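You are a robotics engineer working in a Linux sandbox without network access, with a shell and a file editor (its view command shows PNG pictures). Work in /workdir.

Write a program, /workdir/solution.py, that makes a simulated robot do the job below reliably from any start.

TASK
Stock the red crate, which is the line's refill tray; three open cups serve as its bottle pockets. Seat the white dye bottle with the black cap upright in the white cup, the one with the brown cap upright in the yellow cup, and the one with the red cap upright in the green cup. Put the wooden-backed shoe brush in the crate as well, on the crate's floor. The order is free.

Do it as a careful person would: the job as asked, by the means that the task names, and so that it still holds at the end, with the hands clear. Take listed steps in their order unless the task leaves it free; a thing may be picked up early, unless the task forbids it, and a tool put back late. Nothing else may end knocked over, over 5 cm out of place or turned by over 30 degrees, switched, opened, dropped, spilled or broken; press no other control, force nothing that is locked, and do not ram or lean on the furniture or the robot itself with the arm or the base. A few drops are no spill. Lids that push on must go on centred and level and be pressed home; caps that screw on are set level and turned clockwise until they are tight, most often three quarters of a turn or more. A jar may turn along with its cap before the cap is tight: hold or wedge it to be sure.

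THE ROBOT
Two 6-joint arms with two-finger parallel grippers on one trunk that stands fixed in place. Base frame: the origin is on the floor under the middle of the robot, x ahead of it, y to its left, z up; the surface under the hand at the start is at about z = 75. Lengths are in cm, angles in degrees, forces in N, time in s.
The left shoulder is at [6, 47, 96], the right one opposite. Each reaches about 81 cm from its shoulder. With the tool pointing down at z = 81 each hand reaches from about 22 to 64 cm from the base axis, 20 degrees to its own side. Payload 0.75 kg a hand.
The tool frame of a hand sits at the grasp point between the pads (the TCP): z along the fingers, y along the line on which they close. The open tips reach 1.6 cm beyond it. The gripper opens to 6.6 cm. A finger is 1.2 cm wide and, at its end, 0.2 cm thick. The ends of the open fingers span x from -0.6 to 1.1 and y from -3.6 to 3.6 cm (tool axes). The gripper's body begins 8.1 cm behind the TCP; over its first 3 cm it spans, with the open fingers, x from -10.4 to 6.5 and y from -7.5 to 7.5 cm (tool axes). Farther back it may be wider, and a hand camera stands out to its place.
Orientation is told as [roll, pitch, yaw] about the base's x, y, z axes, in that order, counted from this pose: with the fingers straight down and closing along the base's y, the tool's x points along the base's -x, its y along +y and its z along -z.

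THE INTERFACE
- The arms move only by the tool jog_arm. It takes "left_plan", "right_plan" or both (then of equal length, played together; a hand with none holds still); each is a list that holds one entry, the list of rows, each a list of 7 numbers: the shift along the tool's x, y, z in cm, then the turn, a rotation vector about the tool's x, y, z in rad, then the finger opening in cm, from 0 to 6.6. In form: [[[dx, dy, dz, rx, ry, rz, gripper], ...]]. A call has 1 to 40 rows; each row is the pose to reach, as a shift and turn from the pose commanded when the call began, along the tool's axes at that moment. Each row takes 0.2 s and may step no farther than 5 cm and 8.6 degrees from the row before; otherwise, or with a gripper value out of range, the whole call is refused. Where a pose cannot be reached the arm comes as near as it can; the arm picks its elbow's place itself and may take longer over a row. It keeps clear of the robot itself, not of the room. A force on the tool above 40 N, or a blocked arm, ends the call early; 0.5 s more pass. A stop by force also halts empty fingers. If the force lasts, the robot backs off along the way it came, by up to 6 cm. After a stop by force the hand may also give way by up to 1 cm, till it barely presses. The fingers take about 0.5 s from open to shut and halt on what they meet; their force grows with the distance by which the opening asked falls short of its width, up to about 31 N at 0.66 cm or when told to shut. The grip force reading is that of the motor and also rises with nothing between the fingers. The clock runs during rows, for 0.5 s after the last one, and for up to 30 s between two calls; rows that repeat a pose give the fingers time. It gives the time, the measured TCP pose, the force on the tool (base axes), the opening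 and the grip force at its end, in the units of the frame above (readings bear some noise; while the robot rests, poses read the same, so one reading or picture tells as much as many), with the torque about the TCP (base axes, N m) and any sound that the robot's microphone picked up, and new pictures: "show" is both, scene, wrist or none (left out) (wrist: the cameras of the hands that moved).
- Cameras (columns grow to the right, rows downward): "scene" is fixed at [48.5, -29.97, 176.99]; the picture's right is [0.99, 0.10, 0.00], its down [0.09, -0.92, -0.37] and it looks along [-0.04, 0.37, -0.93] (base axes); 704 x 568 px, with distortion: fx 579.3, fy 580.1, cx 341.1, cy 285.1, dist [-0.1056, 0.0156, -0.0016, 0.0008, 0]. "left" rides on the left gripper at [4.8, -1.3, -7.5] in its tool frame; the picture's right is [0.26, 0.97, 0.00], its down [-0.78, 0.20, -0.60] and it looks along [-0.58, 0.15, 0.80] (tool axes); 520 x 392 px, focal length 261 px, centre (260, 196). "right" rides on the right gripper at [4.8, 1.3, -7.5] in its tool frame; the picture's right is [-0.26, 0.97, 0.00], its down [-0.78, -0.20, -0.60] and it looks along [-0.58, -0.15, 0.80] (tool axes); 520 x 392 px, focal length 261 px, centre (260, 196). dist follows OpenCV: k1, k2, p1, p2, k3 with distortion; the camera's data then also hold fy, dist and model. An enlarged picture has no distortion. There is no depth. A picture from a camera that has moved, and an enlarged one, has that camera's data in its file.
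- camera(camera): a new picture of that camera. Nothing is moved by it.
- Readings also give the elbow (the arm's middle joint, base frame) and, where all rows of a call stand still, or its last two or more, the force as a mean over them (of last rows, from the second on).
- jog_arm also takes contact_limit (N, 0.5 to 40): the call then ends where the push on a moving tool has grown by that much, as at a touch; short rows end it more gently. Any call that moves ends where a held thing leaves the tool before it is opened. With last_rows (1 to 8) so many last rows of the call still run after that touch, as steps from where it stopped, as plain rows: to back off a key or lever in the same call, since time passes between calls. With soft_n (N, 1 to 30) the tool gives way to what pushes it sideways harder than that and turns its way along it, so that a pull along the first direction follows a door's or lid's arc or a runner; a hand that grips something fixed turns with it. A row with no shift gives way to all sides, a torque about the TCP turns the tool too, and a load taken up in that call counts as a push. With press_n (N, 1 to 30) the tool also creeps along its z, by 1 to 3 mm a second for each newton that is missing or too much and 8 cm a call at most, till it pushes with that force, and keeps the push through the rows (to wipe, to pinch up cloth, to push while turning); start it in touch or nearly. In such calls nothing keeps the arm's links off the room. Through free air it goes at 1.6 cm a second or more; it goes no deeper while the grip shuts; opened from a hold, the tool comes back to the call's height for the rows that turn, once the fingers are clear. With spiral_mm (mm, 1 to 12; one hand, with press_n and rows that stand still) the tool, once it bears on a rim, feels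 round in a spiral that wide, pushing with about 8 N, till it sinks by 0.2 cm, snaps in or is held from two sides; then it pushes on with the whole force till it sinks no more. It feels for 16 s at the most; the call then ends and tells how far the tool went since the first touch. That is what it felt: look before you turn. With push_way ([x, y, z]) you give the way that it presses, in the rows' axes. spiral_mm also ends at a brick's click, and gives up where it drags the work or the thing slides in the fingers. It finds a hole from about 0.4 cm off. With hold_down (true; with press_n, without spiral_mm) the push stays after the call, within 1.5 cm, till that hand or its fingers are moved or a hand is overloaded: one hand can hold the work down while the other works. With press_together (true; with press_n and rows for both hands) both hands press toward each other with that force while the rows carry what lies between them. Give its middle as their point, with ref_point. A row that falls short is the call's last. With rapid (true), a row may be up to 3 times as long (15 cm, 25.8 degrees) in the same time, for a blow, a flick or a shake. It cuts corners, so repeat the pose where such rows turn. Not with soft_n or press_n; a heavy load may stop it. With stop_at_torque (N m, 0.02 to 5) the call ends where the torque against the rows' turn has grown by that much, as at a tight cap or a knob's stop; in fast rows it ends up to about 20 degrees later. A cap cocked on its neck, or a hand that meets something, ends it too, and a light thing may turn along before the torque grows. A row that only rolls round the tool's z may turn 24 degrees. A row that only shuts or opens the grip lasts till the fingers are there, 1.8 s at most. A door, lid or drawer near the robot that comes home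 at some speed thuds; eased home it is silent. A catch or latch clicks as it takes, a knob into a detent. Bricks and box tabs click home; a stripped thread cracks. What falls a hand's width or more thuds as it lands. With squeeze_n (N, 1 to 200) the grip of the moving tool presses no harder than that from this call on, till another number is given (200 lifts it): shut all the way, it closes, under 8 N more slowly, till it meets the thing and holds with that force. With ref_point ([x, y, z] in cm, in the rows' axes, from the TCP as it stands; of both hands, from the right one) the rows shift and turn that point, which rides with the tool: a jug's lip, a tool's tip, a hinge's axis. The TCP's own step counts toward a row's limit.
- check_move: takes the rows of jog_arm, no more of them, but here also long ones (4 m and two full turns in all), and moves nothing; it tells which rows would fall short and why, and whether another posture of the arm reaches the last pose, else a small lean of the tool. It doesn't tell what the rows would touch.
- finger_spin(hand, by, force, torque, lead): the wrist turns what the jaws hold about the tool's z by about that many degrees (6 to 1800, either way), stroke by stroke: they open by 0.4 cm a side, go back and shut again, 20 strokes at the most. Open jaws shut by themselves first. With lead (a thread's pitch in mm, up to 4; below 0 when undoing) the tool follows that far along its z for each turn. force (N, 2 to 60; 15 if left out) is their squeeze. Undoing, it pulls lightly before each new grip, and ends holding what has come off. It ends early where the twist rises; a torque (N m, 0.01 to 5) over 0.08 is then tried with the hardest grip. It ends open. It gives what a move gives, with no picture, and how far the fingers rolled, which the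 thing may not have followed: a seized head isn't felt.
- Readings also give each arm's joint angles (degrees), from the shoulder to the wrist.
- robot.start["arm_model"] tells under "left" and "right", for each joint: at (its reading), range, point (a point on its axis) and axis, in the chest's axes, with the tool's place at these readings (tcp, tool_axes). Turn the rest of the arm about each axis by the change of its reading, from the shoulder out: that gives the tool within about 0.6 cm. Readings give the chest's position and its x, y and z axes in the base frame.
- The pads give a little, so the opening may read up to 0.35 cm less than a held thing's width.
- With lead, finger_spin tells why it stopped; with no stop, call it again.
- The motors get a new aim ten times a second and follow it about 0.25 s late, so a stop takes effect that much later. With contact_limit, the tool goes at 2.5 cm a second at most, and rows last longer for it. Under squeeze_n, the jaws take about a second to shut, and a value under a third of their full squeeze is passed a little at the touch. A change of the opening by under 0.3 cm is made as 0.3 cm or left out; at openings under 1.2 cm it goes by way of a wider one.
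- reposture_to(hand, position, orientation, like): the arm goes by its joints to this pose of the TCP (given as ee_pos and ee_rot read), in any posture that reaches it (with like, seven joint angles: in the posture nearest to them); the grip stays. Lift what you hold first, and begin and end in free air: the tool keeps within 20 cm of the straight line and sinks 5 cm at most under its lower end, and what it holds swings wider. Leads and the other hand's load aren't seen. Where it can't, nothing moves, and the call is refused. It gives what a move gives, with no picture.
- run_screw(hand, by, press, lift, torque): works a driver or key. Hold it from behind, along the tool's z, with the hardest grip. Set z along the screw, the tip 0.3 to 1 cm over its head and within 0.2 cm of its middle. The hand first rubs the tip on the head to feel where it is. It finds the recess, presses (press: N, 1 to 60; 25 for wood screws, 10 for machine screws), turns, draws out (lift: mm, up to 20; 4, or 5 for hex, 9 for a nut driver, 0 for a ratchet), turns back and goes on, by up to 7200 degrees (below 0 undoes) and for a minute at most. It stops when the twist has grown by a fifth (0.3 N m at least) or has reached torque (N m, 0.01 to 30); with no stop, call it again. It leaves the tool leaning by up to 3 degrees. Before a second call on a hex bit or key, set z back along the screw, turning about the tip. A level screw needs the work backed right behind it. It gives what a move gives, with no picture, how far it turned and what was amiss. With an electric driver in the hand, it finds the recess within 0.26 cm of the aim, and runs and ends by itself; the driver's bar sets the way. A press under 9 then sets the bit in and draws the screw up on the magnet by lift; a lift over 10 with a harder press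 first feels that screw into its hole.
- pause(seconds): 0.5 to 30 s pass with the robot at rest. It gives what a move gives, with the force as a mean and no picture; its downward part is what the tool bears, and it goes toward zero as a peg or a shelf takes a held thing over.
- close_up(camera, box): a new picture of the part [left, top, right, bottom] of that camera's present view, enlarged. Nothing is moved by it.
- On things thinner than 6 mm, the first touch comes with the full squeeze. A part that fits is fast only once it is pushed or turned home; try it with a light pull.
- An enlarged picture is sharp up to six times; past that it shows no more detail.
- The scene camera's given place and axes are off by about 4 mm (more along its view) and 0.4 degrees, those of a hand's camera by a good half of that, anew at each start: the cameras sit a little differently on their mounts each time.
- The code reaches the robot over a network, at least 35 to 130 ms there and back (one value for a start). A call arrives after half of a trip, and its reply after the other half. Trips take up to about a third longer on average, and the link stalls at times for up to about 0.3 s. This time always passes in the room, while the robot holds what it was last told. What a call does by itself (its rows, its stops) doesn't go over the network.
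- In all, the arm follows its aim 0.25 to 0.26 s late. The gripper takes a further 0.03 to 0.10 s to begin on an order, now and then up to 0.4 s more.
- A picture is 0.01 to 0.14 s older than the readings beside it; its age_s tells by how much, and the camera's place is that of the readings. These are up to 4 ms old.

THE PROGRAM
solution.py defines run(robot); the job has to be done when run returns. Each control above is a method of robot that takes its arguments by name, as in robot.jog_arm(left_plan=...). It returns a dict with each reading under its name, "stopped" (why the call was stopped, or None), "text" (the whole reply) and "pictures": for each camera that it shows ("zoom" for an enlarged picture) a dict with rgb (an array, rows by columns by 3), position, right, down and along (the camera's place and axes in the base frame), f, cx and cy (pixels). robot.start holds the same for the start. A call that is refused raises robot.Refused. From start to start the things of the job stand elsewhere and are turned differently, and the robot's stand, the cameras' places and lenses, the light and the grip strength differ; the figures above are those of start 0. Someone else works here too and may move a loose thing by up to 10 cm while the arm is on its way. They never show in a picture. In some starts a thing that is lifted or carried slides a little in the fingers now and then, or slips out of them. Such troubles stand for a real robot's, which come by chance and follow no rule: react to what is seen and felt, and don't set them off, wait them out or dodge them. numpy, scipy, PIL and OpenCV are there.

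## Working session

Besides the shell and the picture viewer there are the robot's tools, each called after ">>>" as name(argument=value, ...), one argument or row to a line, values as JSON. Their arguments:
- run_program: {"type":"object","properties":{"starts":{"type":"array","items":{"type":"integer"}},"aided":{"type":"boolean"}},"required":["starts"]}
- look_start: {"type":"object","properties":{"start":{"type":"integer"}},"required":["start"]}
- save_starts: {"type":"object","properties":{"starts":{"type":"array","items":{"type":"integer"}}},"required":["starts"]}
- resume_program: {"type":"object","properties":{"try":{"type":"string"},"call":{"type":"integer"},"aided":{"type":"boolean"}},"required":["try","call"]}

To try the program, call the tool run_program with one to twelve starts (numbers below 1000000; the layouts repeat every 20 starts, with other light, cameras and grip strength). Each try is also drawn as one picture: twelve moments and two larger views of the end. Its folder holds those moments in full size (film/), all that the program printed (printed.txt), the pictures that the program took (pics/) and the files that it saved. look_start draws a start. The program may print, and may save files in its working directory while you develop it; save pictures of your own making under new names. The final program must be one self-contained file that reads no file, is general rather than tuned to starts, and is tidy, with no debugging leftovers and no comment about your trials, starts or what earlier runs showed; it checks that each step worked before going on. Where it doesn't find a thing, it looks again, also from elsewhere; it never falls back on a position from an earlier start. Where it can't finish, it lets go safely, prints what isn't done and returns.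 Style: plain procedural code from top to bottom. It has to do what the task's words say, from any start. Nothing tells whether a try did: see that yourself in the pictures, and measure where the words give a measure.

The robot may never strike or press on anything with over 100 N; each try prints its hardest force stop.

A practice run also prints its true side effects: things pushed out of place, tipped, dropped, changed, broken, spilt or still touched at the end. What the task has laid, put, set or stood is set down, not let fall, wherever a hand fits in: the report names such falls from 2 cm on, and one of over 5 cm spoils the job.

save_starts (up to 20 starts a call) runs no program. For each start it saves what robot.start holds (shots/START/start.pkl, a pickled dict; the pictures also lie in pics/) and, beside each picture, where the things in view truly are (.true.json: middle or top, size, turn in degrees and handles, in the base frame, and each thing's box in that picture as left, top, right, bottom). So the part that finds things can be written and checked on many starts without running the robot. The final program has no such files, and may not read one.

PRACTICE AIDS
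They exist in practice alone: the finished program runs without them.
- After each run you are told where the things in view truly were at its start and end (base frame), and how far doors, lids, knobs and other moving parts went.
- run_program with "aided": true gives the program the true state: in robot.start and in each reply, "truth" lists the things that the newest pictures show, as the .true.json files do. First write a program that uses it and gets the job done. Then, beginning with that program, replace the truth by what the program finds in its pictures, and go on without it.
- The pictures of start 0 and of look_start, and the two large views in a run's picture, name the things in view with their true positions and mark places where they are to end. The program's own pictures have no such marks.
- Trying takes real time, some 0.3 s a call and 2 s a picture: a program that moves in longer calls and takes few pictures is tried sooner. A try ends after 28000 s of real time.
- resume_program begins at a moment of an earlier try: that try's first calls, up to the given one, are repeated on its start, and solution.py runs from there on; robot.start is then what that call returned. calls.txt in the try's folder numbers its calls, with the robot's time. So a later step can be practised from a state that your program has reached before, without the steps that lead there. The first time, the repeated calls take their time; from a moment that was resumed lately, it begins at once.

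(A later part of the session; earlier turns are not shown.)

```bash
cd /workdir; sed -n 1,520p solution.py
```

```text
"""Stock the red crate: three dye bottles into their cups, the shoe brush onto its floor.

The scene camera finds the things, a hand's own camera steers each grasp, and the other hand's camera
watches the thing go down into its place.  After every move all things are found anew, so whatever has
been shifted or has slipped is taken up again from where it now is.

Lengths are in cm and angles in degrees.  A pose is a pair (position, 3 x 3 axes).
"""
import itertools
import re

import cv2
import numpy as np
from scipy.spatial import ConvexHull
from scipy.spatial.transform import Rotation

UP = np.array([0.0, 0.0, 1.0])
TABLE = 75.0


# ---------------------------------------------------------------- geometry

def turn(axis, degrees):
    return Rotation.from_euler(axis, degrees, degrees=True).as_matrix()


def turn_by(vector):
    return Rotation.from_rotvec(vector).as_matrix()


def turn_vector(axes):
    return Rotation.from_matrix(axes).as_rotvec()


def unit(vector):
    return vector / (np.linalg.norm(vector, axis=-1, keepdims=True) + 1e-12)


def heading(vector):
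    return np.degrees(np.arctan2(vector[1], vector[0]))


def angle_between(a, b):
    return np.degrees(np.arccos(np.clip(unit(a) @ unit(b), -1, 1)))


def turn_onto(a, b):
    """The smallest turn that takes direction a to direction b."""
    return turn_by(unit(np.cross(a, b)) * np.radians(angle_between(a, b)))


def flat(vector):
    return np.array([vector[0], vector[1], 0.0])


def compose(a, b):
    return a[0] + a[1] @ b[0], a[1] @ b[1]


def inverse(pose):
    return -pose[1].T @ pose[0], pose[1].T


def to_world(pose, points):
    return points @ pose[1].T + pose[0]


def to_local(pose, points):
    return (points - pose[0]) @ pose[1]


def block(xs, ys, zs):
    return np.array(list(itertools.product(xs, ys, zs)), float)


def lathe(profile, sides=32):
    a = np.arange(sides) * 2 * np.pi / sides
    return np.vstack([np.c_[r * np.cos(a), r * np.sin(a), np.full(sides, z)] for z, r in profile])


def solid(corners, key=None):
    """A convex piece.  key weighs log(R, G, B) so that the piece outshines its surroundings."""
    faces = np.unique(ConvexHull(corners).equations.round(4), axis=0)
    return {"corners": corners, "faces": faces, "key": key}


# ---------------------------------------------------------------- what the things look like

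WHITE, DARK, RED = (0, 0, 1), (0, 0, -1), (1, -1, 0)
YELLOW, GREEN, WOOD = (0, 1, -1), (-1, 1, 0), (0, 1.5, 0)

CAP_MIDDLE = 14.15
BOTTLE = [solid(lathe([(0.0, 2.7), (0.2, 2.79), (7.8, 2.79)]), WHITE),
          solid(lathe([(7.8, 2.79), (10.03, 2.79)])),
          solid(lathe([(10.03, 2.79), (11.6, 2.79), (13.18, 0.98)]), WHITE),
          solid(lathe([(13.18, 1.35), (15.1, 1.35)]), DARK)]
BRUSH_HEIGHT, BRUSH_ROLLS = 3.8, (0, 81, -81, 180)
BRUSH = [solid(block((-8, 8), (-2.6, 2.6), (2.0, 3.8)), WOOD),
         solid(block((-7.5, 7.5), (-2.28, 2.28), (0, 2.0)), DARK)]
CRATE_HEIGHT, CRATE_FLOOR = 10.0, 0.4
CRATE_INSIDE = np.array([17.4, 12.4])
CRATE_OUTLINE = [solid(np.vstack([block((-18.65, 18.65), (-13.65, 13.65), (9.4, 10.05)),
                                  block((-18, 18), (-13, 13), (0,))]), RED)]
CRATE_WALLS = [solid(np.vstack([block((-x - 0.65, x + 0.65), (y - 0.6, y + 0.65), (9.4, CRATE_HEIGHT)),
                                block((-x, x), (y - 0.6, y), (0,))]) @ turn("z", angle))
               for x, y, angle in ((18, 13, 0), (13, 18, 90), (18, 13, 180), (13, 18, 270))]
CUPS = {"white cup": solid(lathe([(0, 4.0), (9.1, 4.52)]), WHITE),
        "yellow cup": solid(lathe([(0, 3.92), (9.05, 4.33)]), YELLOW),
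        "green cup": solid(lathe([(0, 3.9), (8.1, 4.0)]), GREEN)}
CUP_FLOOR = 0.4
CUP_FOR = {"black bottle": "white cup", "brown bottle": "yellow cup", "red bottle": "green cup"}
SHAPE = {"crate": CRATE_OUTLINE, "brush": BRUSH, **dict.fromkeys(CUP_FOR, BOTTLE),
         **{name: [cup] for name, cup in CUPS.items()}}
BOTTLES = tuple(CUP_FOR)
LOOSE = ("brush", *BOTTLES)
BULK = {**SHAPE, "crate": CRATE_WALLS}


def handle(name, pose):
    """The point by which a thing is held and about which it is matched."""
    return pose[0] + pose[1][:, 2] * (CAP_MIDDLE if name in CUP_FOR else BRUSH_HEIGHT / 2 * (name == "brush"))


def middle_of(name, pose):
    return pose[0] + pose[1][:, 2] * height_of(name) / 2


def laid(name, point, axes):
    """The pose, with given axes, in which a loose thing rests with its middle over a point."""
    lowest = (THING_POINTS[name] @ axes[2]).min()
    return point - flat(axes[:, 2]) * height_of(name) / 2 - lowest * UP, axes


def nearest_roll(axes, rolls):
    """The brush's axes, level along its length, at whichever roll is the nearest."""
    options = [turn("ZX", [heading(axes[:, 0]), roll]) for roll in rolls]
    return max(options, key=lambda option: option[:, 2] @ axes[:, 2])


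def height_of(name):
    return max(piece["corners"][:, 2].max() for piece in SHAPE[name])


def stands(pose):
    return angle_between(pose[1][:, 2], UP) < 15


def hand_solids(opening):
    """The hand in its tool frame: fingers, rail, camera, bracket and wrist."""
    w = opening / 2
    fingers = [np.vstack([block((-0.6, 1.1), (s * w, s * (w + 0.3)), (1.6,)),
                          block((-2.5, 2.5), (s * w, s * (w + 2.4)), (-3.8,)),
                          block((-2.0, 2.0), (s * w, s * (w + 2.4)), (-8.0,))]) for s in (-1, 1)]
    rest = [block((-2.2, 2.2), (-7.5, 7.5), (-11.5, -8.0)),
            block((2.2, 6.5), (-2.5, 2.5), (-10.5, -8.0)),
            block((-10.6, -2.2), (-2.5, 2.5), (-14.0, -8.3)),
            block((-3.0, 3.0), (-3.0, 3.0), (-23.0, -11.5))]
    return [solid(corners) for corners in fingers + rest]


def fill(pieces, spacing=1.3):
    """Points spread through some solids, for clearance tests."""
    points = []
    for piece in pieces:
        corners = piece["corners"][::1 if len(piece["corners"]) < 20 else 4]
        for a, b in itertools.combinations(corners, 2):
            points.append(np.linspace(a, b, int(np.linalg.norm(b - a) / spacing) + 2))
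    points = np.vstack([piece["corners"] for piece in pieces] + points)
    return points[np.unique(np.round(points / spacing), axis=0, return_index=True)[1]]


OPEN, AJAR = 6.6, 4.6
HAND_POINTS = {opening: fill(hand_solids(opening)) for opening in (OPEN, AJAR, 0.0)}
THING_POINTS = {"brush": fill(BRUSH), **dict.fromkeys(CUP_FOR, fill(BOTTLE))}


# ---------------------------------------------------------------- fitting outlines to pictures

def make_view(picture):
    """A pinhole camera pose and the logarithm of its colours."""
    rgb, f = picture["rgb"], picture["f"]
    centre = np.array([picture["cx"], picture["cy"]], float)
    if "dist" in picture:
        given = np.array([[f, 0, centre[0]], [0, picture.get("fy", f), centre[1]], [0, 0, 1]])
        ideal = np.array([[f, 0, centre[0]], [0, f, centre[1]], [0, 0, 1]])
        rgb = cv2.undistort(rgb, given, np.array(picture["dist"], float), None, ideal)
    axes = turn_by(turn_vector(np.array([picture[k] for k in ("right", "down", "along")]).T))
    smooth = cv2.GaussianBlur(rgb.astype(np.float32), (0, 0), 0.8)
    return {"pose": (np.array(picture["position"], float), axes), "f": f, "centre": centre - 0.5,
            "size": np.array(rgb.shape[1::-1]), "rgb": smooth, "log": np.log(smooth + 20),
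            "screens": []}


def project(view, points):
    local = to_local(view["pose"], points)
    return local[..., :2] / np.maximum(local[..., 2:], 0.5) * view["f"] + view["centre"]


def at_height(view, pixel, z):
    """Where the ray through a pixel meets a level plane."""
    origin, axes = view["pose"]
    ray = axes @ np.append((pixel - view["centre"]) / view["f"], 1)
    return origin + ray * (z - origin[2]) / ray[2]


def sample(image, pixels):
    spots = pixels.reshape(-1, pixels.shape[-2], 2).astype(np.float32)
    values = cv2.remap(image, spots, None, cv2.INTER_LINEAR, borderValue=(np.nan,) * 3)
    return values.reshape(*pixels.shape[:-1], -1)


def in_sight(view, points, screens):
    """Which points lie in the picture with none of the (pose, solid) screens before them."""
    pixels = project(view, points)
    clear = np.all((pixels > 3) & (pixels < view["size"] - 4), axis=1)
    clear &= to_local(view["pose"], points)[:, 2] > 1.5
    clear &= np.isfinite(sample(view["log"], pixels)[:, 0])
    starts = points + 0.15 * unit(view["pose"][0] - points)
    for pose, piece in screens:
        normals, offsets = piece["faces"][:, :3], piece["faces"][:, 3]
        near = to_local(pose, starts) @ normals.T + offsets
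        far = to_local(pose, view["pose"][0]) @ normals.T + offsets
        crossing = near / np.where(np.abs(near - far) < 1e-9, 1e-9, near - far)
        enters = np.where(near > 0, np.where(far > 0, 2, crossing), 0).max(axis=1)
        leaves = np.where((near <= 0) & (far > 0), crossing, 1).min(axis=1)
        clear &= enters > leaves
    return clear


def screens_of(things, but=()):
    return [(pose, piece) for name, pose in things.items() if name not in but for piece in BULK[name]]


def outline(view, name, pose, screens, spacing=4.0):
    """Visible points on the outlines of a thing's pieces, their outward normals and colour keys."""
    found = []
    for piece in SHAPE[name]:
        if piece["key"] is None:
            continue
        corners = to_world(pose, piece["corners"])
        pixels = project(view, corners)
        ring = cv2.convexHull(pixels.astype(np.float32), returnPoints=False)[:, 0]
        a, b = ring, np.roll(ring, -1)
        sides = pixels[b] - pixels[a]
        lengths = np.linalg.norm(sides, axis=1)
        run = np.append(0, np.cumsum(lengths))
        marks = np.linspace(0, run[-1], int(np.clip(run[-1] / spacing, 12, 240)), endpoint=False)
        k = np.minimum(np.searchsorted(run, marks, side="right") - 1, len(ring) - 1)
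        share = ((marks - run[k]) / (lengths[k] + 1e-9))[:, None]
        depth = np.maximum(to_local(view["pose"], corners)[:, 2:], 0.5)
        share = share / depth[b[k]] / (share / depth[b[k]] + (1 - share) / depth[a[k]])
        points = corners[a[k]] * (1 - share) + corners[b[k]] * share
        normals = unit(sides[k, ::-1] * [1, -1])
        own = [(pose, other) for other in SHAPE[name] if other is not piece]
        keep = in_sight(view, points, screens + own + view["screens"])
        if piece["key"] == DARK:
            # A dark part is sure to stand out only against the rest of its own thing.
            keep &= ~in_sight(view, points + 8 * unit(points - view["pose"][0]), own)
        found.append(np.c_[points, normals, np.tile(piece["key"], (len(k), 1))][keep])
    found = np.vstack(found)
    return found[:, :3], found[:, 3:5], found[:, 5:]


def contrast(view, pixels, normals, keys, gap):
    """By how much the keyed colour falls from the inside to the outside of an outline."""
    step = sample(view["log"], pixels - gap * normals) - sample(view["log"], pixels + gap * normals)
    return (step * keys).sum(axis=-1)


def best_swing(view, edges, reach, stride, rolls=(0,)):
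    """The turn about the camera, of up to reach pixels, that lays an outline best on the picture.

    Returns the turn in the base frame and a score of at most 1.
    """
    points, normals, keys = (part[::1 + len(part) // 160] for part in edges)
    if len(points) < 8:
        return np.eye(3), 0.0
    steps = np.arange(-np.ceil(reach / stride), np.ceil(reach / stride) + 1) * stride / view["f"]
    swings = np.array(list(itertools.product(steps, steps, np.radians(rolls))))
    turns = turn_by(swings)
    rays = to_local(view["pose"], points) @ turns.transpose(0, 2, 1)
    pixels = rays[..., :2] / rays[..., 2:] * view["f"] + view["centre"]
    fall = contrast(view, pixels, normals, keys, max(1.5, stride))
    scores = np.nan_to_num(np.tanh(fall / 0.4), nan=0.1).mean(axis=1)
    scores -= 0.05 * (swings ** 2).sum(axis=1) / steps[-1] ** 2
    axes = view["pose"][1]
    return axes @ turns[scores.argmax()] @ axes.T, scores.max()


def swung(pose, swing, pivot):
    return pivot + swing @ (pose[0] - pivot), swing @ pose[1]


def find_edges(view, edges, reach):
    """For each outline point: how far along its normal the picture's edge lies, and how sure."""
    points, normals, keys = edges
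    offsets = np.arange(-np.ceil(reach) - 1, np.ceil(reach) + 1.5, 0.5)
    spots = project(view, points) + offsets[:, None, None] * normals
    inside, outside = (np.exp(sample(view["log"], spots + gap * normals)) for gap in (-1.25, 1.25))
    # One brightness for the whole search line, or edges would shift toward their dark side.
    level = np.nansum(inside + outside, axis=0) / np.maximum(np.isfinite(inside + outside).sum(axis=0) * 2, 1)
    fall = ((inside - outside) / (level + 1e-6) * keys).sum(axis=-1)
    peak = np.zeros(fall.shape, bool)
    peak[1:-1] = (fall[1:-1] >= fall[:-2]) & (fall[1:-1] > fall[2:])
    fall = np.nan_to_num(fall)
    liking = peak * np.tanh(fall / 0.5) * np.exp(-0.7 * (offsets[:, None] / reach) ** 2)
    k, n = np.clip(liking.argmax(axis=0), 1, len(offsets) - 2), np.arange(len(points))
    before, top, after = fall[k - 1, n], fall[k, n], fall[k + 1, n]
    fine = np.clip((before - after) / np.minimum(2 * (before - 2 * top + after), -1e-6), -0.5, 0.5)
    return offsets[k] + 0.5 * fine, peak[k, n] * np.clip((top - 0.08) / 0.17, 0, 1)


def fit(view, things, loose, reach, camera=(0,) * 6, prior=None):
    """Move things, and the camera, till the outlines lie on the picture's edges.

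    loose names the things to match, each with its leeway along and about x, y, z; the rest only
    hide them.  Returns the new poses, the share of each outline that was found, and the view.
    """
    things, view, prior = dict(things), dict(view), {**things, "camera": view["pose"], **(prior or {})}
    names = list(loose) + ["camera"]
    leeway = np.array([*loose.values(), camera], float) * [1, 1, 1, *[np.pi / 180] * 3] + 1e-6
    for span in np.append(np.geomspace(reach, 2.5, 6), [2.5, 2.0]):
        poses = {**things, "camera": view["pose"]}
        normal = np.diag(leeway.ravel() ** -2)
        pull = normal @ np.concatenate([np.append(handle(n, prior[n]) - handle(n, poses[n]),
                                                  turn_vector(prior[n][1] @ poses[n][1].T)) for n in names])
        rows, gaps, weights, match = [np.zeros((0, len(pull)))], [[]], [[]], {}
        for k, name in enumerate(loose):
            edges = outline(view, name, things[name], screens_of(things, but=[name]))
            points, normals, _ = edges
            match[name] = 0.0
            if len(points) < 8:
                continue
            gap, weight = find_edges(view, edges, span)
            match[name] = float(np.mean(weight * (np.abs(gap) < 2)))
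            local = to_local(view["pose"], points)
            slope = np.c_[normals, -(normals * local[:, :2]).sum(axis=1) / local[:, 2]]
            slope = (slope * view["f"] / local[:, 2:]) @ view["pose"][1].T
            row = np.zeros((len(points), len(pull)))
            row[:, 6 * k:6 * k + 6] = np.c_[slope, np.cross(points - handle(name, things[name]), slope)]
            row[:, -6:] = -np.c_[slope, np.cross(points - view["pose"][0], slope)]
            rows.append(row), gaps.append(gap), weights.append(weight)
        rows, gaps, weights = np.vstack(rows), np.concatenate(gaps), np.concatenate(weights)
        step = np.zeros(len(pull))
        for tolerance in (span, span / 2, span / 3):
            trust = 0.25 * weights / (1 + ((gaps - rows @ step) / tolerance) ** 2) ** 2 / (span / 2) ** 2
            step = np.linalg.solve(normal + (rows.T * trust) @ rows, pull + (rows.T * trust) @ gaps)
        for name, part in zip(names, step.reshape(-1, 6)):
            position, axes = swung(poses[name], turn_by(part[3:]), handle(name, poses[name]))
            poses[name] = position + part[:3], axes
        view["pose"] = poses.pop("camera")
        things = poses
    return things, match, view


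# ---------------------------------------------------------------- finding things in a picture

CELL = 0.4
GRID = np.dstack(np.meshgrid(np.arange(12, 94, CELL), np.arange(-72, 78, CELL), indexing="ij"))
# Least and greatest log G, log R/G and log G/B, each against the table's.
COLOURS = {"crate": ((-9, 0.35, -9), (9, 9, 0.1)),
           "white cup": ((-0.3, -9, -9), (9, -0.08, 0.03)),
           "yellow cup": ((-9, -9, 0.35), (9, 0.25, 9)),
           "green cup": ((-9, -9, -0.02), (9, -0.25, 9)),
           "brush": ((0.02, -0.17, 0.04), (9, 0.2, 0.45)),
           "bristles": ((-9, -0.5, -0.4), (-0.35, -0.08, 0.0)),
           "table": ((-0.65, -0.13, -0.09), (0.35, 0.2, 0.09)),
           "bottle": ((0.4, -9, -9), (9, 0.1, 0.03)),
           "bottle in shade": ((-0.1, -0.3, -9), (9, 0.0, 0.02))}
CAP_REDNESS = {"black bottle": 0.1, "brown bottle": 0.45, "red bottle": np.inf}
LEVEL = (2, 2, 0, 0, 0, 8)


def tones(colours):
    red, green, blue = np.moveaxis(colours, -1, 0)
    return np.stack([green, red - green, green - blue], axis=-1)


def overhead(view, z):
    """The picture's tones laid out on the level plane at a height."""
    return tones(sample(view["log"], project(view, np.dstack([GRID, np.full(GRID.shape[:2], z)]))))


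def looks_like(view, name, z):
    """Which cells of a level plane have the colour of a thing."""
    plane, (least, most) = overhead(view, z) - view["table"], COLOURS[name]
    return np.all((plane > least) & (plane < most), axis=-1).astype(np.float32)


def with_table(view):
    """The view with the table's tone, the cells that lie over the table, and how far it is bare round each."""
    plane = overhead(view, TABLE)
    brown = np.all((plane[..., 1:] > (0.14, 0.08)) & (plane[..., 1:] < (0.45, 0.3)), axis=-1)
    view = {**view, "table": np.median(plane[brown], axis=0) if brown.any() else np.full(3, np.nan)}
    bare = cv2.morphologyEx(looks_like(view, "table", TABLE).astype(np.uint8), cv2.MORPH_CLOSE, np.ones((2, 2)))
    wide = cv2.morphologyEx(bare, cv2.MORPH_OPEN, np.ones((9, 9)))
    if wide.any():
        cv2.fillConvexPoly(wide, cv2.convexHull(cv2.findNonZero(wide)), 1)
    room = cv2.distanceTransform(np.pad(bare, 1), cv2.DIST_L2, 5)[1:-1, 1:-1] * CELL
    return {**view, "over table": cv2.dilate(wide, np.ones((15, 15))) > 0, "room": room}


def cells_at(points):
    return tuple(np.clip((points[..., :2] - GRID[0, 0]) / CELL, 0, np.array(GRID.shape[:2]) - 1).astype(int).T)


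def likely_places(view, colour, height, inside, headings, count):
    """The (place, heading) pairs at which a level shape, given as a test on its own x and y, fits best."""
    likeness, steps = looks_like(view, colour, TABLE + height), np.arange(-60, 61) * CELL
    x, y = np.meshgrid(steps, steps, indexing="ij")
    scores = []
    for angle in np.radians(headings):
        shape = inside(x * np.cos(angle) + y * np.sin(angle), y * np.cos(angle) - x * np.sin(angle))
        border = cv2.dilate(shape.astype(np.uint8), np.ones((9, 9))).astype(bool) & ~shape
        scores.append(cv2.filter2D(likeness, -1, shape / shape.sum() - 0.7 * border / border.sum()))
    best, which = np.max(scores, axis=0), np.argmax(scores, axis=0)
    tops = np.argwhere((best > 0.22) & (best >= cv2.dilate(best, np.ones((11, 11)))) & view["over table"])
    places = []
    for cell in map(tuple, tops[np.argsort(-best[tuple(tops.T)])]):
        if len(places) < count and all(np.linalg.norm(GRID[cell] - place) > 2 for place, _ in places):
            places.append((GRID[cell], headings[which[cell]]))
    return places


def in_crate(things, point, margin=0.0):
    return "crate" in things and np.all(np.abs(to_local(things["crate"], point)[:2]) < CRATE_INSIDE - margin)


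def cup_round(things, point):
    """The name of the cup that a point is in or over, or None."""
    near = [name for name in CUPS if name in things and np.linalg.norm(flat(point - things[name][0])) < 2]
    return near[0] if near else None


def resting(things, place, in_cups=True):
    """The point at a place on whatever would bear a thing there."""
    point = np.append(place[:2], TABLE)
    rise = CRATE_FLOOR * in_crate(things, point) + CUP_FLOOR * bool(in_cups and cup_round(things, point))
    return point + rise * UP


def white_of_fallen_bottle(x, y):
    return (abs(y) < 2.6) & ((abs(x + 2.5) < 3.9) | (abs(x - 4.9) < 1.2))


def guesses(view, name, things):
    """Poses at which a thing may be, by its colour and rough shape."""
    if name == "crate":
        places = likely_places(view, name, CRATE_HEIGHT,
                               lambda x, y: (abs(x) < 18.7) & (abs(y) < 13.7), range(0, 180, 3), 2)
        return [(np.append(place, TABLE), turn("z", angle)) for place, angle in places]
    if name in CUPS:
        places = likely_places(view, name, 7, lambda x, y: np.hypot(x, y) < 4.3, [0], 30)
        poses = [(resting(things, place, in_cups=False), np.eye(3)) for place, _ in places]
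        return [pose for pose in poses if in_crate(things, pose[0], 2)][:3]
    if name == "brush":
        poses = []
        for roll, colour, half in zip(BRUSH_ROLLS, (name, name, name, "bristles"), (2.6, 1.1, 1.1, 2.2)):
            for place, angle in likely_places(view, colour, BRUSH_HEIGHT,
                                              lambda x, y: (abs(x) < 8) & (abs(y) < half), range(0, 180, 6), 4):
                axes = turn("ZX", [angle, roll])
                poses.append(laid(name, resting(things, place) - 1.2 * flat(axes[:, 2]), axes))
        return poses
    places = likely_places(view, "bottle", 12, lambda x, y: abs(np.hypot(x, y) - 2) < 0.8, [0], 10)
    poses = [(resting(things, place), np.eye(3)) for place, _ in places]
    poses += [(raised(things[cup], CUP_FLOOR)[0], np.eye(3)) for cup in CUPS if cup in things]
    lit = likely_places(view, "bottle", 3.5, white_of_fallen_bottle, range(0, 360, 10), 6)
    shaded = likely_places(view, "bottle in shade", 3.5, white_of_fallen_bottle, range(0, 360, 10), 25)
    for place, angle in lit + [seen for seen in shaded if in_crate(things, np.append(seen[0], TABLE), 2)][:5]:
        axes = turn("ZY", [angle, 90])
        poses.append(laid(name, resting(things, place) + axes[:, 2], axes))
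    return poses


def slide(view, name, guess, screens, reach):
    """Shift a guessed pose level, by up to reach, to where its outline lies best.  Returns (score, pose)."""
    edges = outline(view, name, guess, screens)
    if len(edges[0]) < 12:
        return 0.0, guess
    middle = edges[0].mean(axis=0)
    scale = view["f"] / to_local(view["pose"], middle)[2]
    swing, score = best_swing(view, edges, reach * scale, reach * scale / 8)
    moved = at_height(view, project(view, swung((middle, np.eye(3)), swing, view["pose"][0])[0]), middle[2])
    return score, (guess[0] + moved - middle, guess[1])


def settle(view, name, guess, things):
    """Match a guessed pose to the picture's edges.  Returns (match, pose)."""
    score, pose = slide(view, name, guess, screens_of(things, but=[name]), 2.4)
    if score <= 0:
        return 0.0, guess
    scale = view["f"] / to_local(view["pose"], middle_of(name, pose))[2]
    things, match, _ = fit(view, {**things, name: pose}, {name: LEVEL}, max(1.1 * scale, 4))
    return match[name], things[name]


def colour_at(view, pose, points, screens):
    points = to_world(pose, points)
    points = points[in_sight(view, points, screens + view["screens"])]
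    if len(points) < 3:
        return np.full(3, np.nan)
    return np.median(tones(sample(view["log"], project(view, points))), axis=0)


def which_bottle(view, pose, things):
    """Name a bottle by how much redder than its white its cap is, or its like-coloured band; or None."""
    screens, camera = screens_of(things) + [(pose, piece) for piece in BOTTLE], to_local(pose, view["pose"][0])
    shoulder, top = lathe([(10.9, 2.8), (12.1, 2.25)], 24), lathe([(15.1, 0.3), (15.1, 0.7)], 8)
    rings = (lathe([(z, radius) for z in heights], 24) for radius, heights in
             ((1.36, (13.9, 14.4)), (2.8, (8.5, 9.3)), (2.8, (1, 3, 5, 7, 10.8))))
    cap, band, body = (ring[unit(ring[:, :2]) @ unit(camera[:2]) > 0.66] for ring in rings)
    darkest = view["table"][0] - 0.45 * (in_crate(things, pose[0]) and not stands(pose))
    for pair in ((shoulder, top), (shoulder, cap), (body, band)) if stands(pose) else ((body, band), (shoulder, cap)):
        white, dyed = (colour_at(view, pose, points, screens) for points in pair)
        if white[0] > dyed[0] + 0.35 and white[0] > darkest + 0.35:
            return next(name for name, most in CAP_REDNESS.items() if dyed[1] - white[1] < most)
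    return None


def bristle_doubt(view, pose, things):
```

```bash
cd /workdir; sed -n 520,1000p solution.py
```

```text
def bristle_doubt(view, pose, things):
    """What to take off a brush's match where its bristles would show and nothing dark does."""
    sides = block(np.linspace(-6, 6, 7), (-2.33, 2.33), (0.5, 1.0, 1.5))
    tips = block(np.linspace(-6, 6, 7), (-1.2, 0, 1.2), (-0.05,))
    screens = screens_of(things, but=["brush"]) + [(pose, piece) for piece in BRUSH]
    tone = colour_at(view, pose, np.vstack([sides, tips]), screens) - view["table"]
    return 0.0 if stands(pose) or np.isnan(tone[0]) else np.clip(0.3 * (tone[0] + 2 * tone[1]) + 0.25, 0.05, 0.6)


def apart(pose, things):
    """Whether a bottle at a pose leaves room for the other things.  Standing, it may be in a cup."""
    solids = screens_of(things, but=CUPS if stands(pose) else ())
    return clearance(to_world(pose, np.linspace((0, 0, 2), (0, 0, 12), 5)), solids, floor=0) > 1.0


def propped(view, match, pose, things):
    """(match, pose) pairs, clearly better than a bottle's own, that have it leaning or up on the rims."""
    name, screens, middle = BOTTLES[0], screens_of(things), middle_of(BOTTLES[0], pose)
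    pixel, leaning = project(view, middle), []
    for bearing, tilt in itertools.product(range(0, 360, 30), (28, 45, 62)):
        position, axes = laid(name, resting(things, middle), turn("ZY", [bearing, tilt]))
        centre = middle_of(name, (position, axes))
        leaning.append(slide(view, name, (position + at_height(view, pixel, centre[2]) - centre, axes), screens, 4))
    starts = [(guess, (2, 2, 0.5, 10, 10, 10)) for _, guess in sorted(leaning, key=lambda seen: -seen[0])[:3]]
    higher = at_height(view, pixel, middle[2] + 9)
    if in_crate(things, higher, -3) and pose[0][2] < TABLE + 6:
        starts.append(((pose[0] + higher - middle, pose[1]), (4, 4, 5, 6, 6, 6)))
    for guess, leeway in starts:
        seen, matches, _ = fit(view, {**things, name: guess}, {name: leeway}, 5)
        if matches[name] > max(match + 0.12, 0.82) and abs(seen[name][0][2] - guess[0][2]) < 3:
            yield matches[name], seen[name]


def name_bottles(view, fits, things, least):
    """The best pose for each bottle that is not among the things yet, from some (match, pose) pairs."""
    found = {}
    for match, pose in sorted(fits, key=lambda seen: -seen[0]):
        others = {**things, **found}
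        if match > least and apart(pose, others):
            name = which_bottle(view, pose, others)
            if name and name not in others:
                found[name] = pose
    return found


def find_bottles(view, wanted, known, things):
    """Bottles that plainly stand or lie and, if that isn't all of them, those in other attitudes."""
    poses = guesses(view, BOTTLES[0], things) + [known[name] for name in wanted if name in known]
    fits = [settle(view, BOTTLES[0], pose, things) for pose in poses]
    found = name_bottles(view, fits, things, 0.88)
    if set(wanted) - set(found):
        things = {**things, **found}
        fits = sorted((seen for seen in fits if apart(seen[1], found)), key=lambda seen: -seen[0])
        fits += [better for seen in fits[:10] for better in propped(view, *seen, things)]
        found.update(name_bottles(view, fits, things, 0.55))
    return found


def find_things(view, wanted, known):
    """The poses of those wanted things that a picture shows; known holds where things were last."""
    things = {name: pose for name, pose in known.items() if name not in wanted or name not in LOOSE}
    found = {}
    for name in ("crate", *CUPS, "brush"):
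        if name == "brush" and set(wanted) & set(CUP_FOR):
            found.update(find_bottles(view, [n for n in BOTTLES if n in wanted], known, things))
            things.update(found)
        if name in wanted:
            poses = guesses(view, name, things) + ([known[name]] if name in known else [])
            others = {**known, **things} if name in CUPS else things
            fits = [settle(view, name, pose, others) for pose in poses]
            if name == "brush":
                fits = [(match - bristle_doubt(view, pose, things), pose) for match, pose in fits]
            match, pose = max(fits, key=lambda seen: seen[0], default=(0, None))
            if match > 0.5:
                found[name] = things[name] = pose
    return found


# ---------------------------------------------------------------- arm geometry and paths

HANDS = ("left", "right")
OTHER = {"left": "right", "right": "left"}
SHOULDER = {"left": np.array([6.0, 47.0, 96.0]), "right": np.array([6.0, -47.0, 96.0])}
UPPER_ARM, FOREARM, WRIST_TO_TCP, ELBOW_OFFSET = 30.58, 30.0, 20.0, 11.3
REACH = 59.4
PLINTH = (np.zeros(3), np.eye(3)), solid(block((-20, 17.5), (-60, 60), (60, 83)))
FINGERS_DOWN = np.diag([-1.0, 1.0, -1.0])


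def aim(bearing, tilt, spin=0.0):
    """Tool axes that lean by tilt from straight down toward a bearing."""
    return turn("ZY", [bearing, -tilt]) @ FINGERS_DOWN @ turn("z", spin)


def bearing_of(hand, position):
    return heading(position - SHOULDER[hand])


def raised(pose, by):
    return pose[0] + by * UP, pose[1]


def backed(pose, by):
    return pose[0] - by * pose[1][:, 2], pose[1]


def stretch(hand, pose):
    return np.linalg.norm(backed(pose, WRIST_TO_TCP)[0] - SHOULDER[hand])


def overstretched(hand, pose):
    """Whether the elbow is too straight.  High up, a hand that can still lean outward can afford to spare it."""
    high = np.clip((pose[0][2] - TABLE - 6) / 9, 0, 1)
    steep = np.clip((0.76 - pose[1][:, 2] @ unit(flat(pose[0] - SHOULDER[hand]))) / 0.08, 0, 1)
    return stretch(hand, pose) > REACH - 3.4 * high * steep


def within_reach(hand, pose):
    """The pose, leant outward as far as is needed to keep the elbow bent."""
    if not overstretched(hand, pose):
        return pose
    outward, low, high = -turn("z", bearing_of(hand, pose[0]))[:, 1], 0.0, 0.85
    for _ in range(9):
        lean = (low + high) / 2
        low, high = (lean, high) if overstretched(hand, (pose[0], turn_by(lean * outward) @ pose[1])) else (low, lean)
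    return pose[0], turn_by(high * outward) @ pose[1]


def wrist_angles(hand, pose):
    """Forearm roll, wrist pitch and tool roll at a pose; None where the arm can't take it."""
    wrist = backed(pose, WRIST_TO_TCP)[0] - SHOULDER[hand]
    span, out = np.linalg.norm(wrist), flat(wrist) @ unit(flat(pose[0] - SHOULDER[hand]))
    if not 15 < span < REACH + 0.1 or out < 12:
        return None
    lean = angle_between(UP, wrist)
    upper = lean - np.degrees(np.arccos((UPPER_ARM ** 2 + span ** 2 - FOREARM ** 2) / (2 * UPPER_ARM * span)))
    fore = lean + np.degrees(np.arccos((FOREARM ** 2 + span ** 2 - UPPER_ARM ** 2) / (2 * FOREARM * span)))
    tool = turn("ZY", [heading(wrist), fore]).T @ pose[1]
    side = np.sign(tool[0, 2]) or 1.0
    roll = heading(side * tool[:, 2]) if abs(tool[1, 2]) > 0.01 else 0.0
    pitch = side * angle_between(UP, tool[:, 2])
    spin = heading((turn("ZY", [roll, pitch]).T @ tool)[:, 0])
    if upper - ELBOW_OFFSET > 67 or fore - upper + ELBOW_OFFSET > 170 or not -100 < pitch < 120:
        return None
    # A nearly straight wrist that also points sideways makes the forearm whirl round.
    if abs(roll) > (75 if abs(pitch) > 25 else 35) or abs(spin) > 168:
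        return None
    return np.array([roll, pitch, spin])


def clearance(points, screens, floor=TABLE):
    """Roughly the least distance from some points to the table and to (pose, solid) pairs."""
    least = points[:, 2].min() - floor
    low, high = points.min(axis=0), points.max(axis=0)
    for pose, piece in screens:
        corners = to_world(pose, piece["corners"])
        if max((corners.min(axis=0) - high).max(), (low - corners.max(axis=0)).max()) < least:
            gaps = to_local(pose, points) @ piece["faces"][:, :3].T + piece["faces"][:, 3]
            least = min(least, gaps.max(axis=1).min())
    return least


def to_polar(hand, pose):
    """Bearing and distance from the shoulder, height, and the tool's angles against that bearing."""
    bearing = bearing_of(hand, pose[0])
    angles = Rotation.from_matrix(turn("z", -bearing) @ pose[1] @ FINGERS_DOWN).as_euler("YXZ", degrees=True)
    return np.array([bearing, np.linalg.norm(flat(pose[0] - SHOULDER[hand])), pose[0][2], *angles])


def from_polar(hand, polar):
    about = turn("z", polar[0])
    position = flat(SHOULDER[hand]) + about[:, 0] * polar[1] + polar[2] * UP
    return position, about @ turn("YXZ", polar[3:]) @ FINGERS_DOWN


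def arc(hand, start, goal, step, inward=0.0, rise=0.0):
    """Poses from start to goal that swing about the shoulder, bowed inward and upward halfway."""
    a, b = to_polar(hand, start), to_polar(hand, goal)
    length = np.linalg.norm(goal[0] - start[0]) + 1.5 * np.hypot(inward, rise)
    turning = np.linalg.norm(b[3:] - a[3:]) + abs(b[0] - a[0])
    count = int(np.ceil(max(1.3 * length / step, 0.7 * turning / step, 1)))
    shares = np.arange(1, count + 1) / count
    shares -= 0.25 * np.sin(2 * np.pi * shares) / (2 * np.pi)
    bow = np.array([0, -inward, rise, 0, 0, 0])
    return [from_polar(hand, a + (b - a) * s + bow * np.sin(np.pi * s)) for s in shares]


def line(start, goal, step):
    """Poses along the straight way from start to goal."""
    spin = turn_vector(goal[1] @ start[1].T)
    turning = np.degrees(np.linalg.norm(spin))
    count = int(np.ceil(max(np.linalg.norm(goal[0] - start[0]) / step, turning / 4, 1)))
    return [(start[0] + (goal[0] - start[0]) * s, turn_by(spin * s) @ start[1])
            for s in np.arange(1, count + 1) / count]


def path_clearance(hand, poses, screens, points, sag=0.0):
    """The least clearance along some poses; below any margin where one is out of reach."""
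    if any(wrist_angles(hand, within_reach(hand, raised(pose, sag))) is None for pose in poses):
        return -99.0
    return min(clearance(to_world(within_reach(hand, pose), points), screens + [PLINTH]) for pose in poses)


def route(hand, start, goal, screens, points, sag=0.0):
    """How to bow the arc between two poses to stay clear of things, or None."""
    best, best_gap = None, 0.8
    enough = min(2.5, path_clearance(hand, [start, goal], screens, points) - 0.3)
    for bow in ((0, 0), (0, 3), (6, 0), (10, 0), (0, 6), (6, 4), (14, 0), (10, 6), (-6, 0), (5, 10), (0, 13)):
        gap = path_clearance(hand, arc(hand, start, goal, 2.5, *bow), screens, points, sag)
        if gap > max(enough, 0.8):
            return bow
        if gap > best_gap:
            best, best_gap = bow, gap
    return best


# ---------------------------------------------------------------- moving the arms

def tool_pose(job, hand):
    reading = job["reading"]
    return np.array(reading[hand + "_ee_pos"]), turn("xyz", reading[hand + "_ee_rot"]) @ FINGERS_DOWN


def opening_of(job, hand):
    return job["reading"][hand + "_gripper_width"]


def rows_from(start, poses, opening):
    return [[*to_local(start, position).tolist(), *turn_vector(start[1].T @ axes).tolist(), opening]
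            for position, axes in poses]


def follow(job, hand, poses, **limits):
    """Command a hand through some poses.  Returns why it was stopped, or None."""
    poses, retries = [within_reach(hand, pose) for pose in poses], 0
    while poses:
        part, poses, start = poses[:40], poses[40:], job["command"][hand]
        trail = start[0] - tool_pose(job, hand)[0]
        rows = rows_from(start, part, job["grip"][hand])
        try:
            job["reading"] = job["robot"].jog_arm(**{hand + "_plan": [rows]}, show="none", **limits)
        except job["robot"].Refused as refusal:
            return f"refused: {refusal}"
        now, short = tool_pose(job, hand), re.search("out of reach.*", job["reading"]["text"])
        stopped = job["reading"]["stopped"] or (short and short.group())
        job["command"][hand] = part[-1]
        if not stopped:
            continue
        way = [(k, pose) for k, ends in enumerate(zip([start] + part, part)) for pose in line(*ends, 0.1)]
        row, reached = min(way, key=lambda step: np.linalg.norm(step[1][0] - trail - now[0]))
        job["command"][hand] = now if "now the measured one" in stopped else reached
        # Two stops are the arm's own doing: with a nearly straight elbow its friction can read as
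        # a force over the limit, and with a straight wrist it can balk at a single pose.
        friction = "passed its limit" in stopped and stretch(hand, now) > 54 and retries == 0
        if limits or not (friction or ("from this posture" in stopped and retries < 2)):
            return stopped
        rest, retries = part[min(row + 2, len(part) - 1):], retries + 1
        poses = line(job["command"][hand], rest[0], 1.5) + rest + poses
    return None


def go_straight(job, hand, goal, step=1.5, **limits):
    return follow(job, hand, line(job["command"][hand], goal, step) + [goal], **limits)


def order_for(job, hand, goal, turning=(1, 1, 1)):
    """The command that brings the tool to a pose: the soft arm trails it as it does the present one."""
    lack = to_polar(hand, goal) - to_polar(hand, tool_pose(job, hand))
    return from_polar(hand, to_polar(hand, job["command"][hand]) + lack * [1, 1, 1, *turning])


def correct(job, hand, goal, step=1.5, turning=(1, 1, 1)):
    return go_straight(job, hand, order_for(job, hand, goal, turning), step)


def attainable(job, hand, goal):
    """The axes that the tool will take when sent to a pose, which may be beyond its reach."""
    order = order_for(job, hand, goal)
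    return within_reach(hand, order)[1] @ order[1].T @ goal[1]


def set_grip(job, hand, opening, squeeze=200):
    job["grip"][hand] = opening
    follow(job, hand, [job["command"][hand]] * (2 if squeeze > 30 else 8), squeeze_n=squeeze)
    return opening_of(job, hand)


# ---------------------------------------------------------------- looking with the hand cameras

def blind_out(view, tool, opening):
    """Mark the part of a hand camera's picture that its own fingers cover."""
    mask = np.zeros(view["log"].shape[:2], np.uint8)
    w = opening / 2
    for side in (-1, 1):
        finger = np.vstack([block((-0.6, 1.2), (side * (w - 0.1), side * (w + 0.4)), (1.7,)),
                            block((-2.5, 2.6), (side * (w - 0.1), side * (w + 2.6)), (-3.6,)),
                            block((-2.5, 2.0), (side * w, side * (w + 2.6)), (-6.5,))])
        hull = cv2.convexHull(project(view, to_world(tool, finger)).round().astype(np.int32))
        cv2.fillConvexPoly(mask, hull, 1)
    view["log"][mask > 0] = np.nan


def arm_screens(tool, opening):
    return [(tool, piece) for piece in hand_solids(opening)]


def limb_screens(job, hand):
    """Generous solids round a whole arm, as it stands."""
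    tool = tool_pose(job, hand)
    joints = [SHOULDER[hand], np.array(job["reading"][hand + "_elbow"]), backed(tool, WRIST_TO_TCP)[0]]
    cube, base = block((-6, 6), (-6, 6), (-6, 6)), (np.zeros(3), np.eye(3))
    limbs = [(base, solid(np.vstack([a + cube, b + cube]))) for a, b in zip(joints, joints[1:])]
    return limbs + [(tool, solid((piece["corners"][:, None] + cube / 5).reshape(-1, 3))) for piece in hand_solids(OPEN)]


def scene_view(job):
    view = make_view(job["robot"].camera(camera="scene")["pictures"]["scene"])
    view["screens"] = limb_screens(job, "left") + limb_screens(job, "right")
    return view


def hand_view(job, hand):
    """A new picture from a hand's camera, and the tool pose as read at that moment."""
    view = make_view(job["robot"].camera(camera=hand)["pictures"][hand])
    tool = compose(view["pose"], inverse(job["mount"][hand]))
    blind_out(view, tool, opening_of(job, hand))
    view["screens"] = arm_screens(tool_pose(job, OTHER[hand]), opening_of(job, OTHER[hand]))
    return view, tool


def sight(view, name, expected, others, reach, leeway=(1.5, 1.5, 1.5, 4, 4, 4)):
    """The pose of one thing near where it is expected in a hand's picture, and how well it matches."""
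    things = {**others, name: expected}
    edges = outline(view, name, expected, screens_of(things, but=[name]))
    swing, _ = best_swing(view, edges, reach, 4, (-4, 0, 4))
    things[name] = swung(expected, swing, view["pose"][0])
    things, match, _ = fit(view, things, {name: leeway}, 14, prior={name: expected})
    return things[name], match[name]


def register(view, things):
    """Place a watching camera by the crate and the cups.  Returns what fit returns."""
    marks = [name for name in things if name == "crate" or name in CUPS]
    edges = [outline(view, name, things[name], screens_of(things, but=[name])) for name in marks]
    swing, _ = best_swing(view, [np.vstack(part) for part in zip(*edges)], 42, 3, (-6, -3, 0, 3, 6))
    start = {**view, "pose": swung(view["pose"], swing.T, view["pose"][0])}
    loose = dict.fromkeys(marks, (0.2, 0.2, 0.02, 0, 0, 0))
    return fit(start, things, loose, 10, (1.0, 1.0, 1.0, 4, 4, 4), {"camera": view["pose"]})


def track(view, things, name, sure):
    """Find a carried thing, and the cup it is meant for, in a placed camera's picture."""
    expected = things[name]
    loose = {name: (0.3, 0.3, 0.5, 1, 1, 1) if sure else (0.8, 0.8, 0.8, 4, 4, 4)}
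    if name in CUP_FOR:
        loose[CUP_FOR[name]] = (0.2, 0.2, 0.01, 0, 0, 0)
    if not sure:
        edges = outline(view, name, expected, screens_of(things, but=[name]))
        swing, _ = best_swing(view, edges, 22, 2, (-5, 0, 5))
        things = {**things, name: swung(expected, swing, view["pose"][0])}
    return fit(view, things, loose, 7, prior={name: expected})[:2]


def watch_posts(job, hand, name, poses, holder):
    """Poses from which a free hand sees a carried thing, best first; holder lists the other hand's."""
    mount, centre = job["mount"][hand], np.mean([pose[0] for pose in poses], axis=0) + 3 * UP
    arm = [screen for tool in holder for screen in arm_screens(tool, OPEN)]
    ray = mount[1] @ unit(np.array([0, -0.33, 1]))
    blank = {"f": job["lens"]["f"], "centre": job["lens"]["centre"], "size": job["lens"]["size"],
             "log": np.zeros((*job["lens"]["size"][::-1], 3), np.float32), "pose": mount}
    blind_out(blank, (np.zeros(3), np.eye(3)), OPEN)
    posts = []
    for bearing, slope, distance in itertools.product(range(-180, 180, 15), (31, 38, 48, 58), (32, 37, 43, 50)):
        along = aim(bearing, 90 - slope)[:, 2]
        axes = aim(bearing, 72 - slope)
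        axes = turn_onto(axes @ ray, along) @ axes
        tool = centre - distance * along - axes @ mount[0], axes
        angles = wrist_angles(hand, tool)
        if angles is None or angles[1] < 30 or abs(angles[2]) > 100 or tool[0][2] < TABLE + 24:
            continue
        if clearance(to_world(tool, HAND_POINTS[OPEN]), arm) < 6:
            continue
        seen = []
        for pose, holding in zip(poses, holder):
            view = {**blank, "pose": compose(tool, mount), "screens": arm_screens(holding, 3.0)}
            things = {**job["things"], name: pose}
            seen += [len(outline(view, n, things[n], screens_of(things, but=[n]))[0])
                     for n in (name, CUP_FOR.get(name, "crate"))]
        posts.append((np.log(np.array(seen) + 1).mean(), tool))
    return [tool for _, tool in sorted(posts, key=lambda post: -post[0])]


# ---------------------------------------------------------------- choosing grasps and places

CAP_AHEAD, BRUSH_GRIP = 0.95, 1.7
# For each hold: the opening on the way in, the squeeze, and the openings that a sound grip reads.
# A hinge hold is so light that a fallen bottle swings upright about its cap as it is lifted.
HOLDS = {"cap": (OPEN, 200, (2.47, 2.95)), "hinge": (AJAR, 8, (2.47, 3.0)),
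         "body": (OPEN, 200, (5.1, 5.8)), "across": (OPEN, 200, (3.5, 5.7)), "rake": (0.0, 200, None)}
RAKE_HOVER, RAKE_STROKE = 1.0, 5.0
SAG, STANDOFF = 3.0, 7.0
TRAVEL_HEIGHT, CARRY_HEIGHT = TABLE + 24, TABLE + CRATE_HEIGHT + 3.5


def parking(hand):
    position = SHOULDER[hand] + turn("z", 25 if hand == "left" else -25) @ [20.0, 0, 14]
    return position, aim(bearing_of(hand, position), 10)


def approach(tool):
    """The poses above and just short of a grasp."""
    near = backed(tool, STANDOFF)
    return raised(near, max(TRAVEL_HEIGHT - near[0][2], 2)), near


def unrolled(tool, pose):
    """The tool pose, swung about a line above a fallen bottle till the fingers close level."""
    across = np.cross(UP, pose[1][:, 2])
    return swung(tool, turn_onto(tool[1][:, 1], across * np.sign(across @ tool[1][:, 1])), backed(tool, 5)[0])


def lifted(tool, pose, name, hold):
    """The tool pose that has a thing just above the crate's rim."""
    if hold == "hinge":
        return raised(unrolled(tool, pose), CARRY_HEIGHT + CAP_MIDDLE - handle(name, pose)[2])
    return raised(tool, CARRY_HEIGHT - to_world(pose, THING_POINTS[name])[:, 2].min())


def free_way(things, hand, name, hold, tool, pose):
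    """The least clearance of a hand that comes to a thing at a pose and lifts it, or the reverse."""
    top = raised(lifted(tool, pose, name, hold), SAG)
    if stretch(hand, tool) > REACH + 0.5 or (hold == "cap" and overstretched(hand, top)):
        return -99.0
    screens, points = screens_of(things, but=[name]), HAND_POINTS[HOLDS[hold][0]]
    gap = path_clearance(hand, [tool], screens, points)
    if gap < -0.5:
        return gap
    above, near = approach(tool)
    return path_clearance(hand, line(above, near, 4) + line(near, tool, 2.5) + line(tool, top, 4), screens, points)


def strain(hand, tool):
    """The cost of working with a nearly straight elbow."""
    return max(stretch(hand, tool) - 55, 0) ** 2 / 18


def bottle_grasps(hand, pose, hold):
    """(cost, tool pose) pairs for a hold on a bottle."""
    if hold == "cap":
        for swerve, tilt in itertools.product((0, -25, 25, -50, 50), range(30, 70, 5)):
            axes = aim(bearing_of(hand, pose[0]) + swerve, tilt)
            yield tilt / 10 + abs(swerve) / 12, backed((to_world(pose, CAP_MIDDLE * UP), axes), CAP_AHEAD)
        return
    down = heading(pose[1].T @ -UP)
    if hold == "hinge":
        heights, rolls, slopes, ahead = (CAP_MIDDLE,), range(-36, 37, 12), range(0, 111, 10), CAP_AHEAD
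    else:
        heights, rolls, slopes, ahead = (7.0, 4.5, 9.5, 2.5), range(-24, 25, 8), range(30, 151, 10), 0.3
    for height, roll, slope, spin in itertools.product(heights, rolls, slopes, (0, 180)):
        tool = compose(pose, backed((height * UP, aim(down + roll, slope, spin)), ahead))
        tilt = angle_between(tool[1][:, 2], -UP)
        if tilt < 62:
            yield abs(roll) / 15 + tilt / 40 + abs(heights[0] - height) / 2, tool


def brush_grasps(pose, hold):
    """(cost, tool pose) pairs across the brush, or with the shut fingers over one of its long edges."""
    roll = max((0, 90, 180, 270), key=lambda roll: (pose[1] @ turn("x", roll))[2, 2])
    frame = handle("brush", pose), pose[1] @ turn("x", roll)
    half_width, half_height = (1.9, 2.6) if roll % 180 else (2.6, 1.9)
    if hold == "across":
        leans, shifts, insets = (0, -10, 10, -20, 20), (0, 2, 3.5, 5, 6.5, -2, -3.5, -5, -6.5), (0,)
    else:
        leans, shifts, insets = (-28, 28, -36, 36), (0, 2, -2), (0, 1.4)
    for end, tilt, lean, shift, inset in itertools.product((0, 180), (0, 6, 12, 18, 27, 36), leans, shifts, insets):
        axes = aim(0, tilt) @ turn("x", lean)
        grasp = np.array([-shift, 0, BRUSH_GRIP]), axes
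        if hold == "rake":
            tips = np.array([-shift, np.sign(axes[1, 2]) * (half_width - inset), half_height + RAKE_HOVER])
            grasp = backed((tips, axes), 1.6)
        cost = shift ** 2 / 35 + tilt ** 2 / 700 + abs(lean) / 10 + 3 * inset
```

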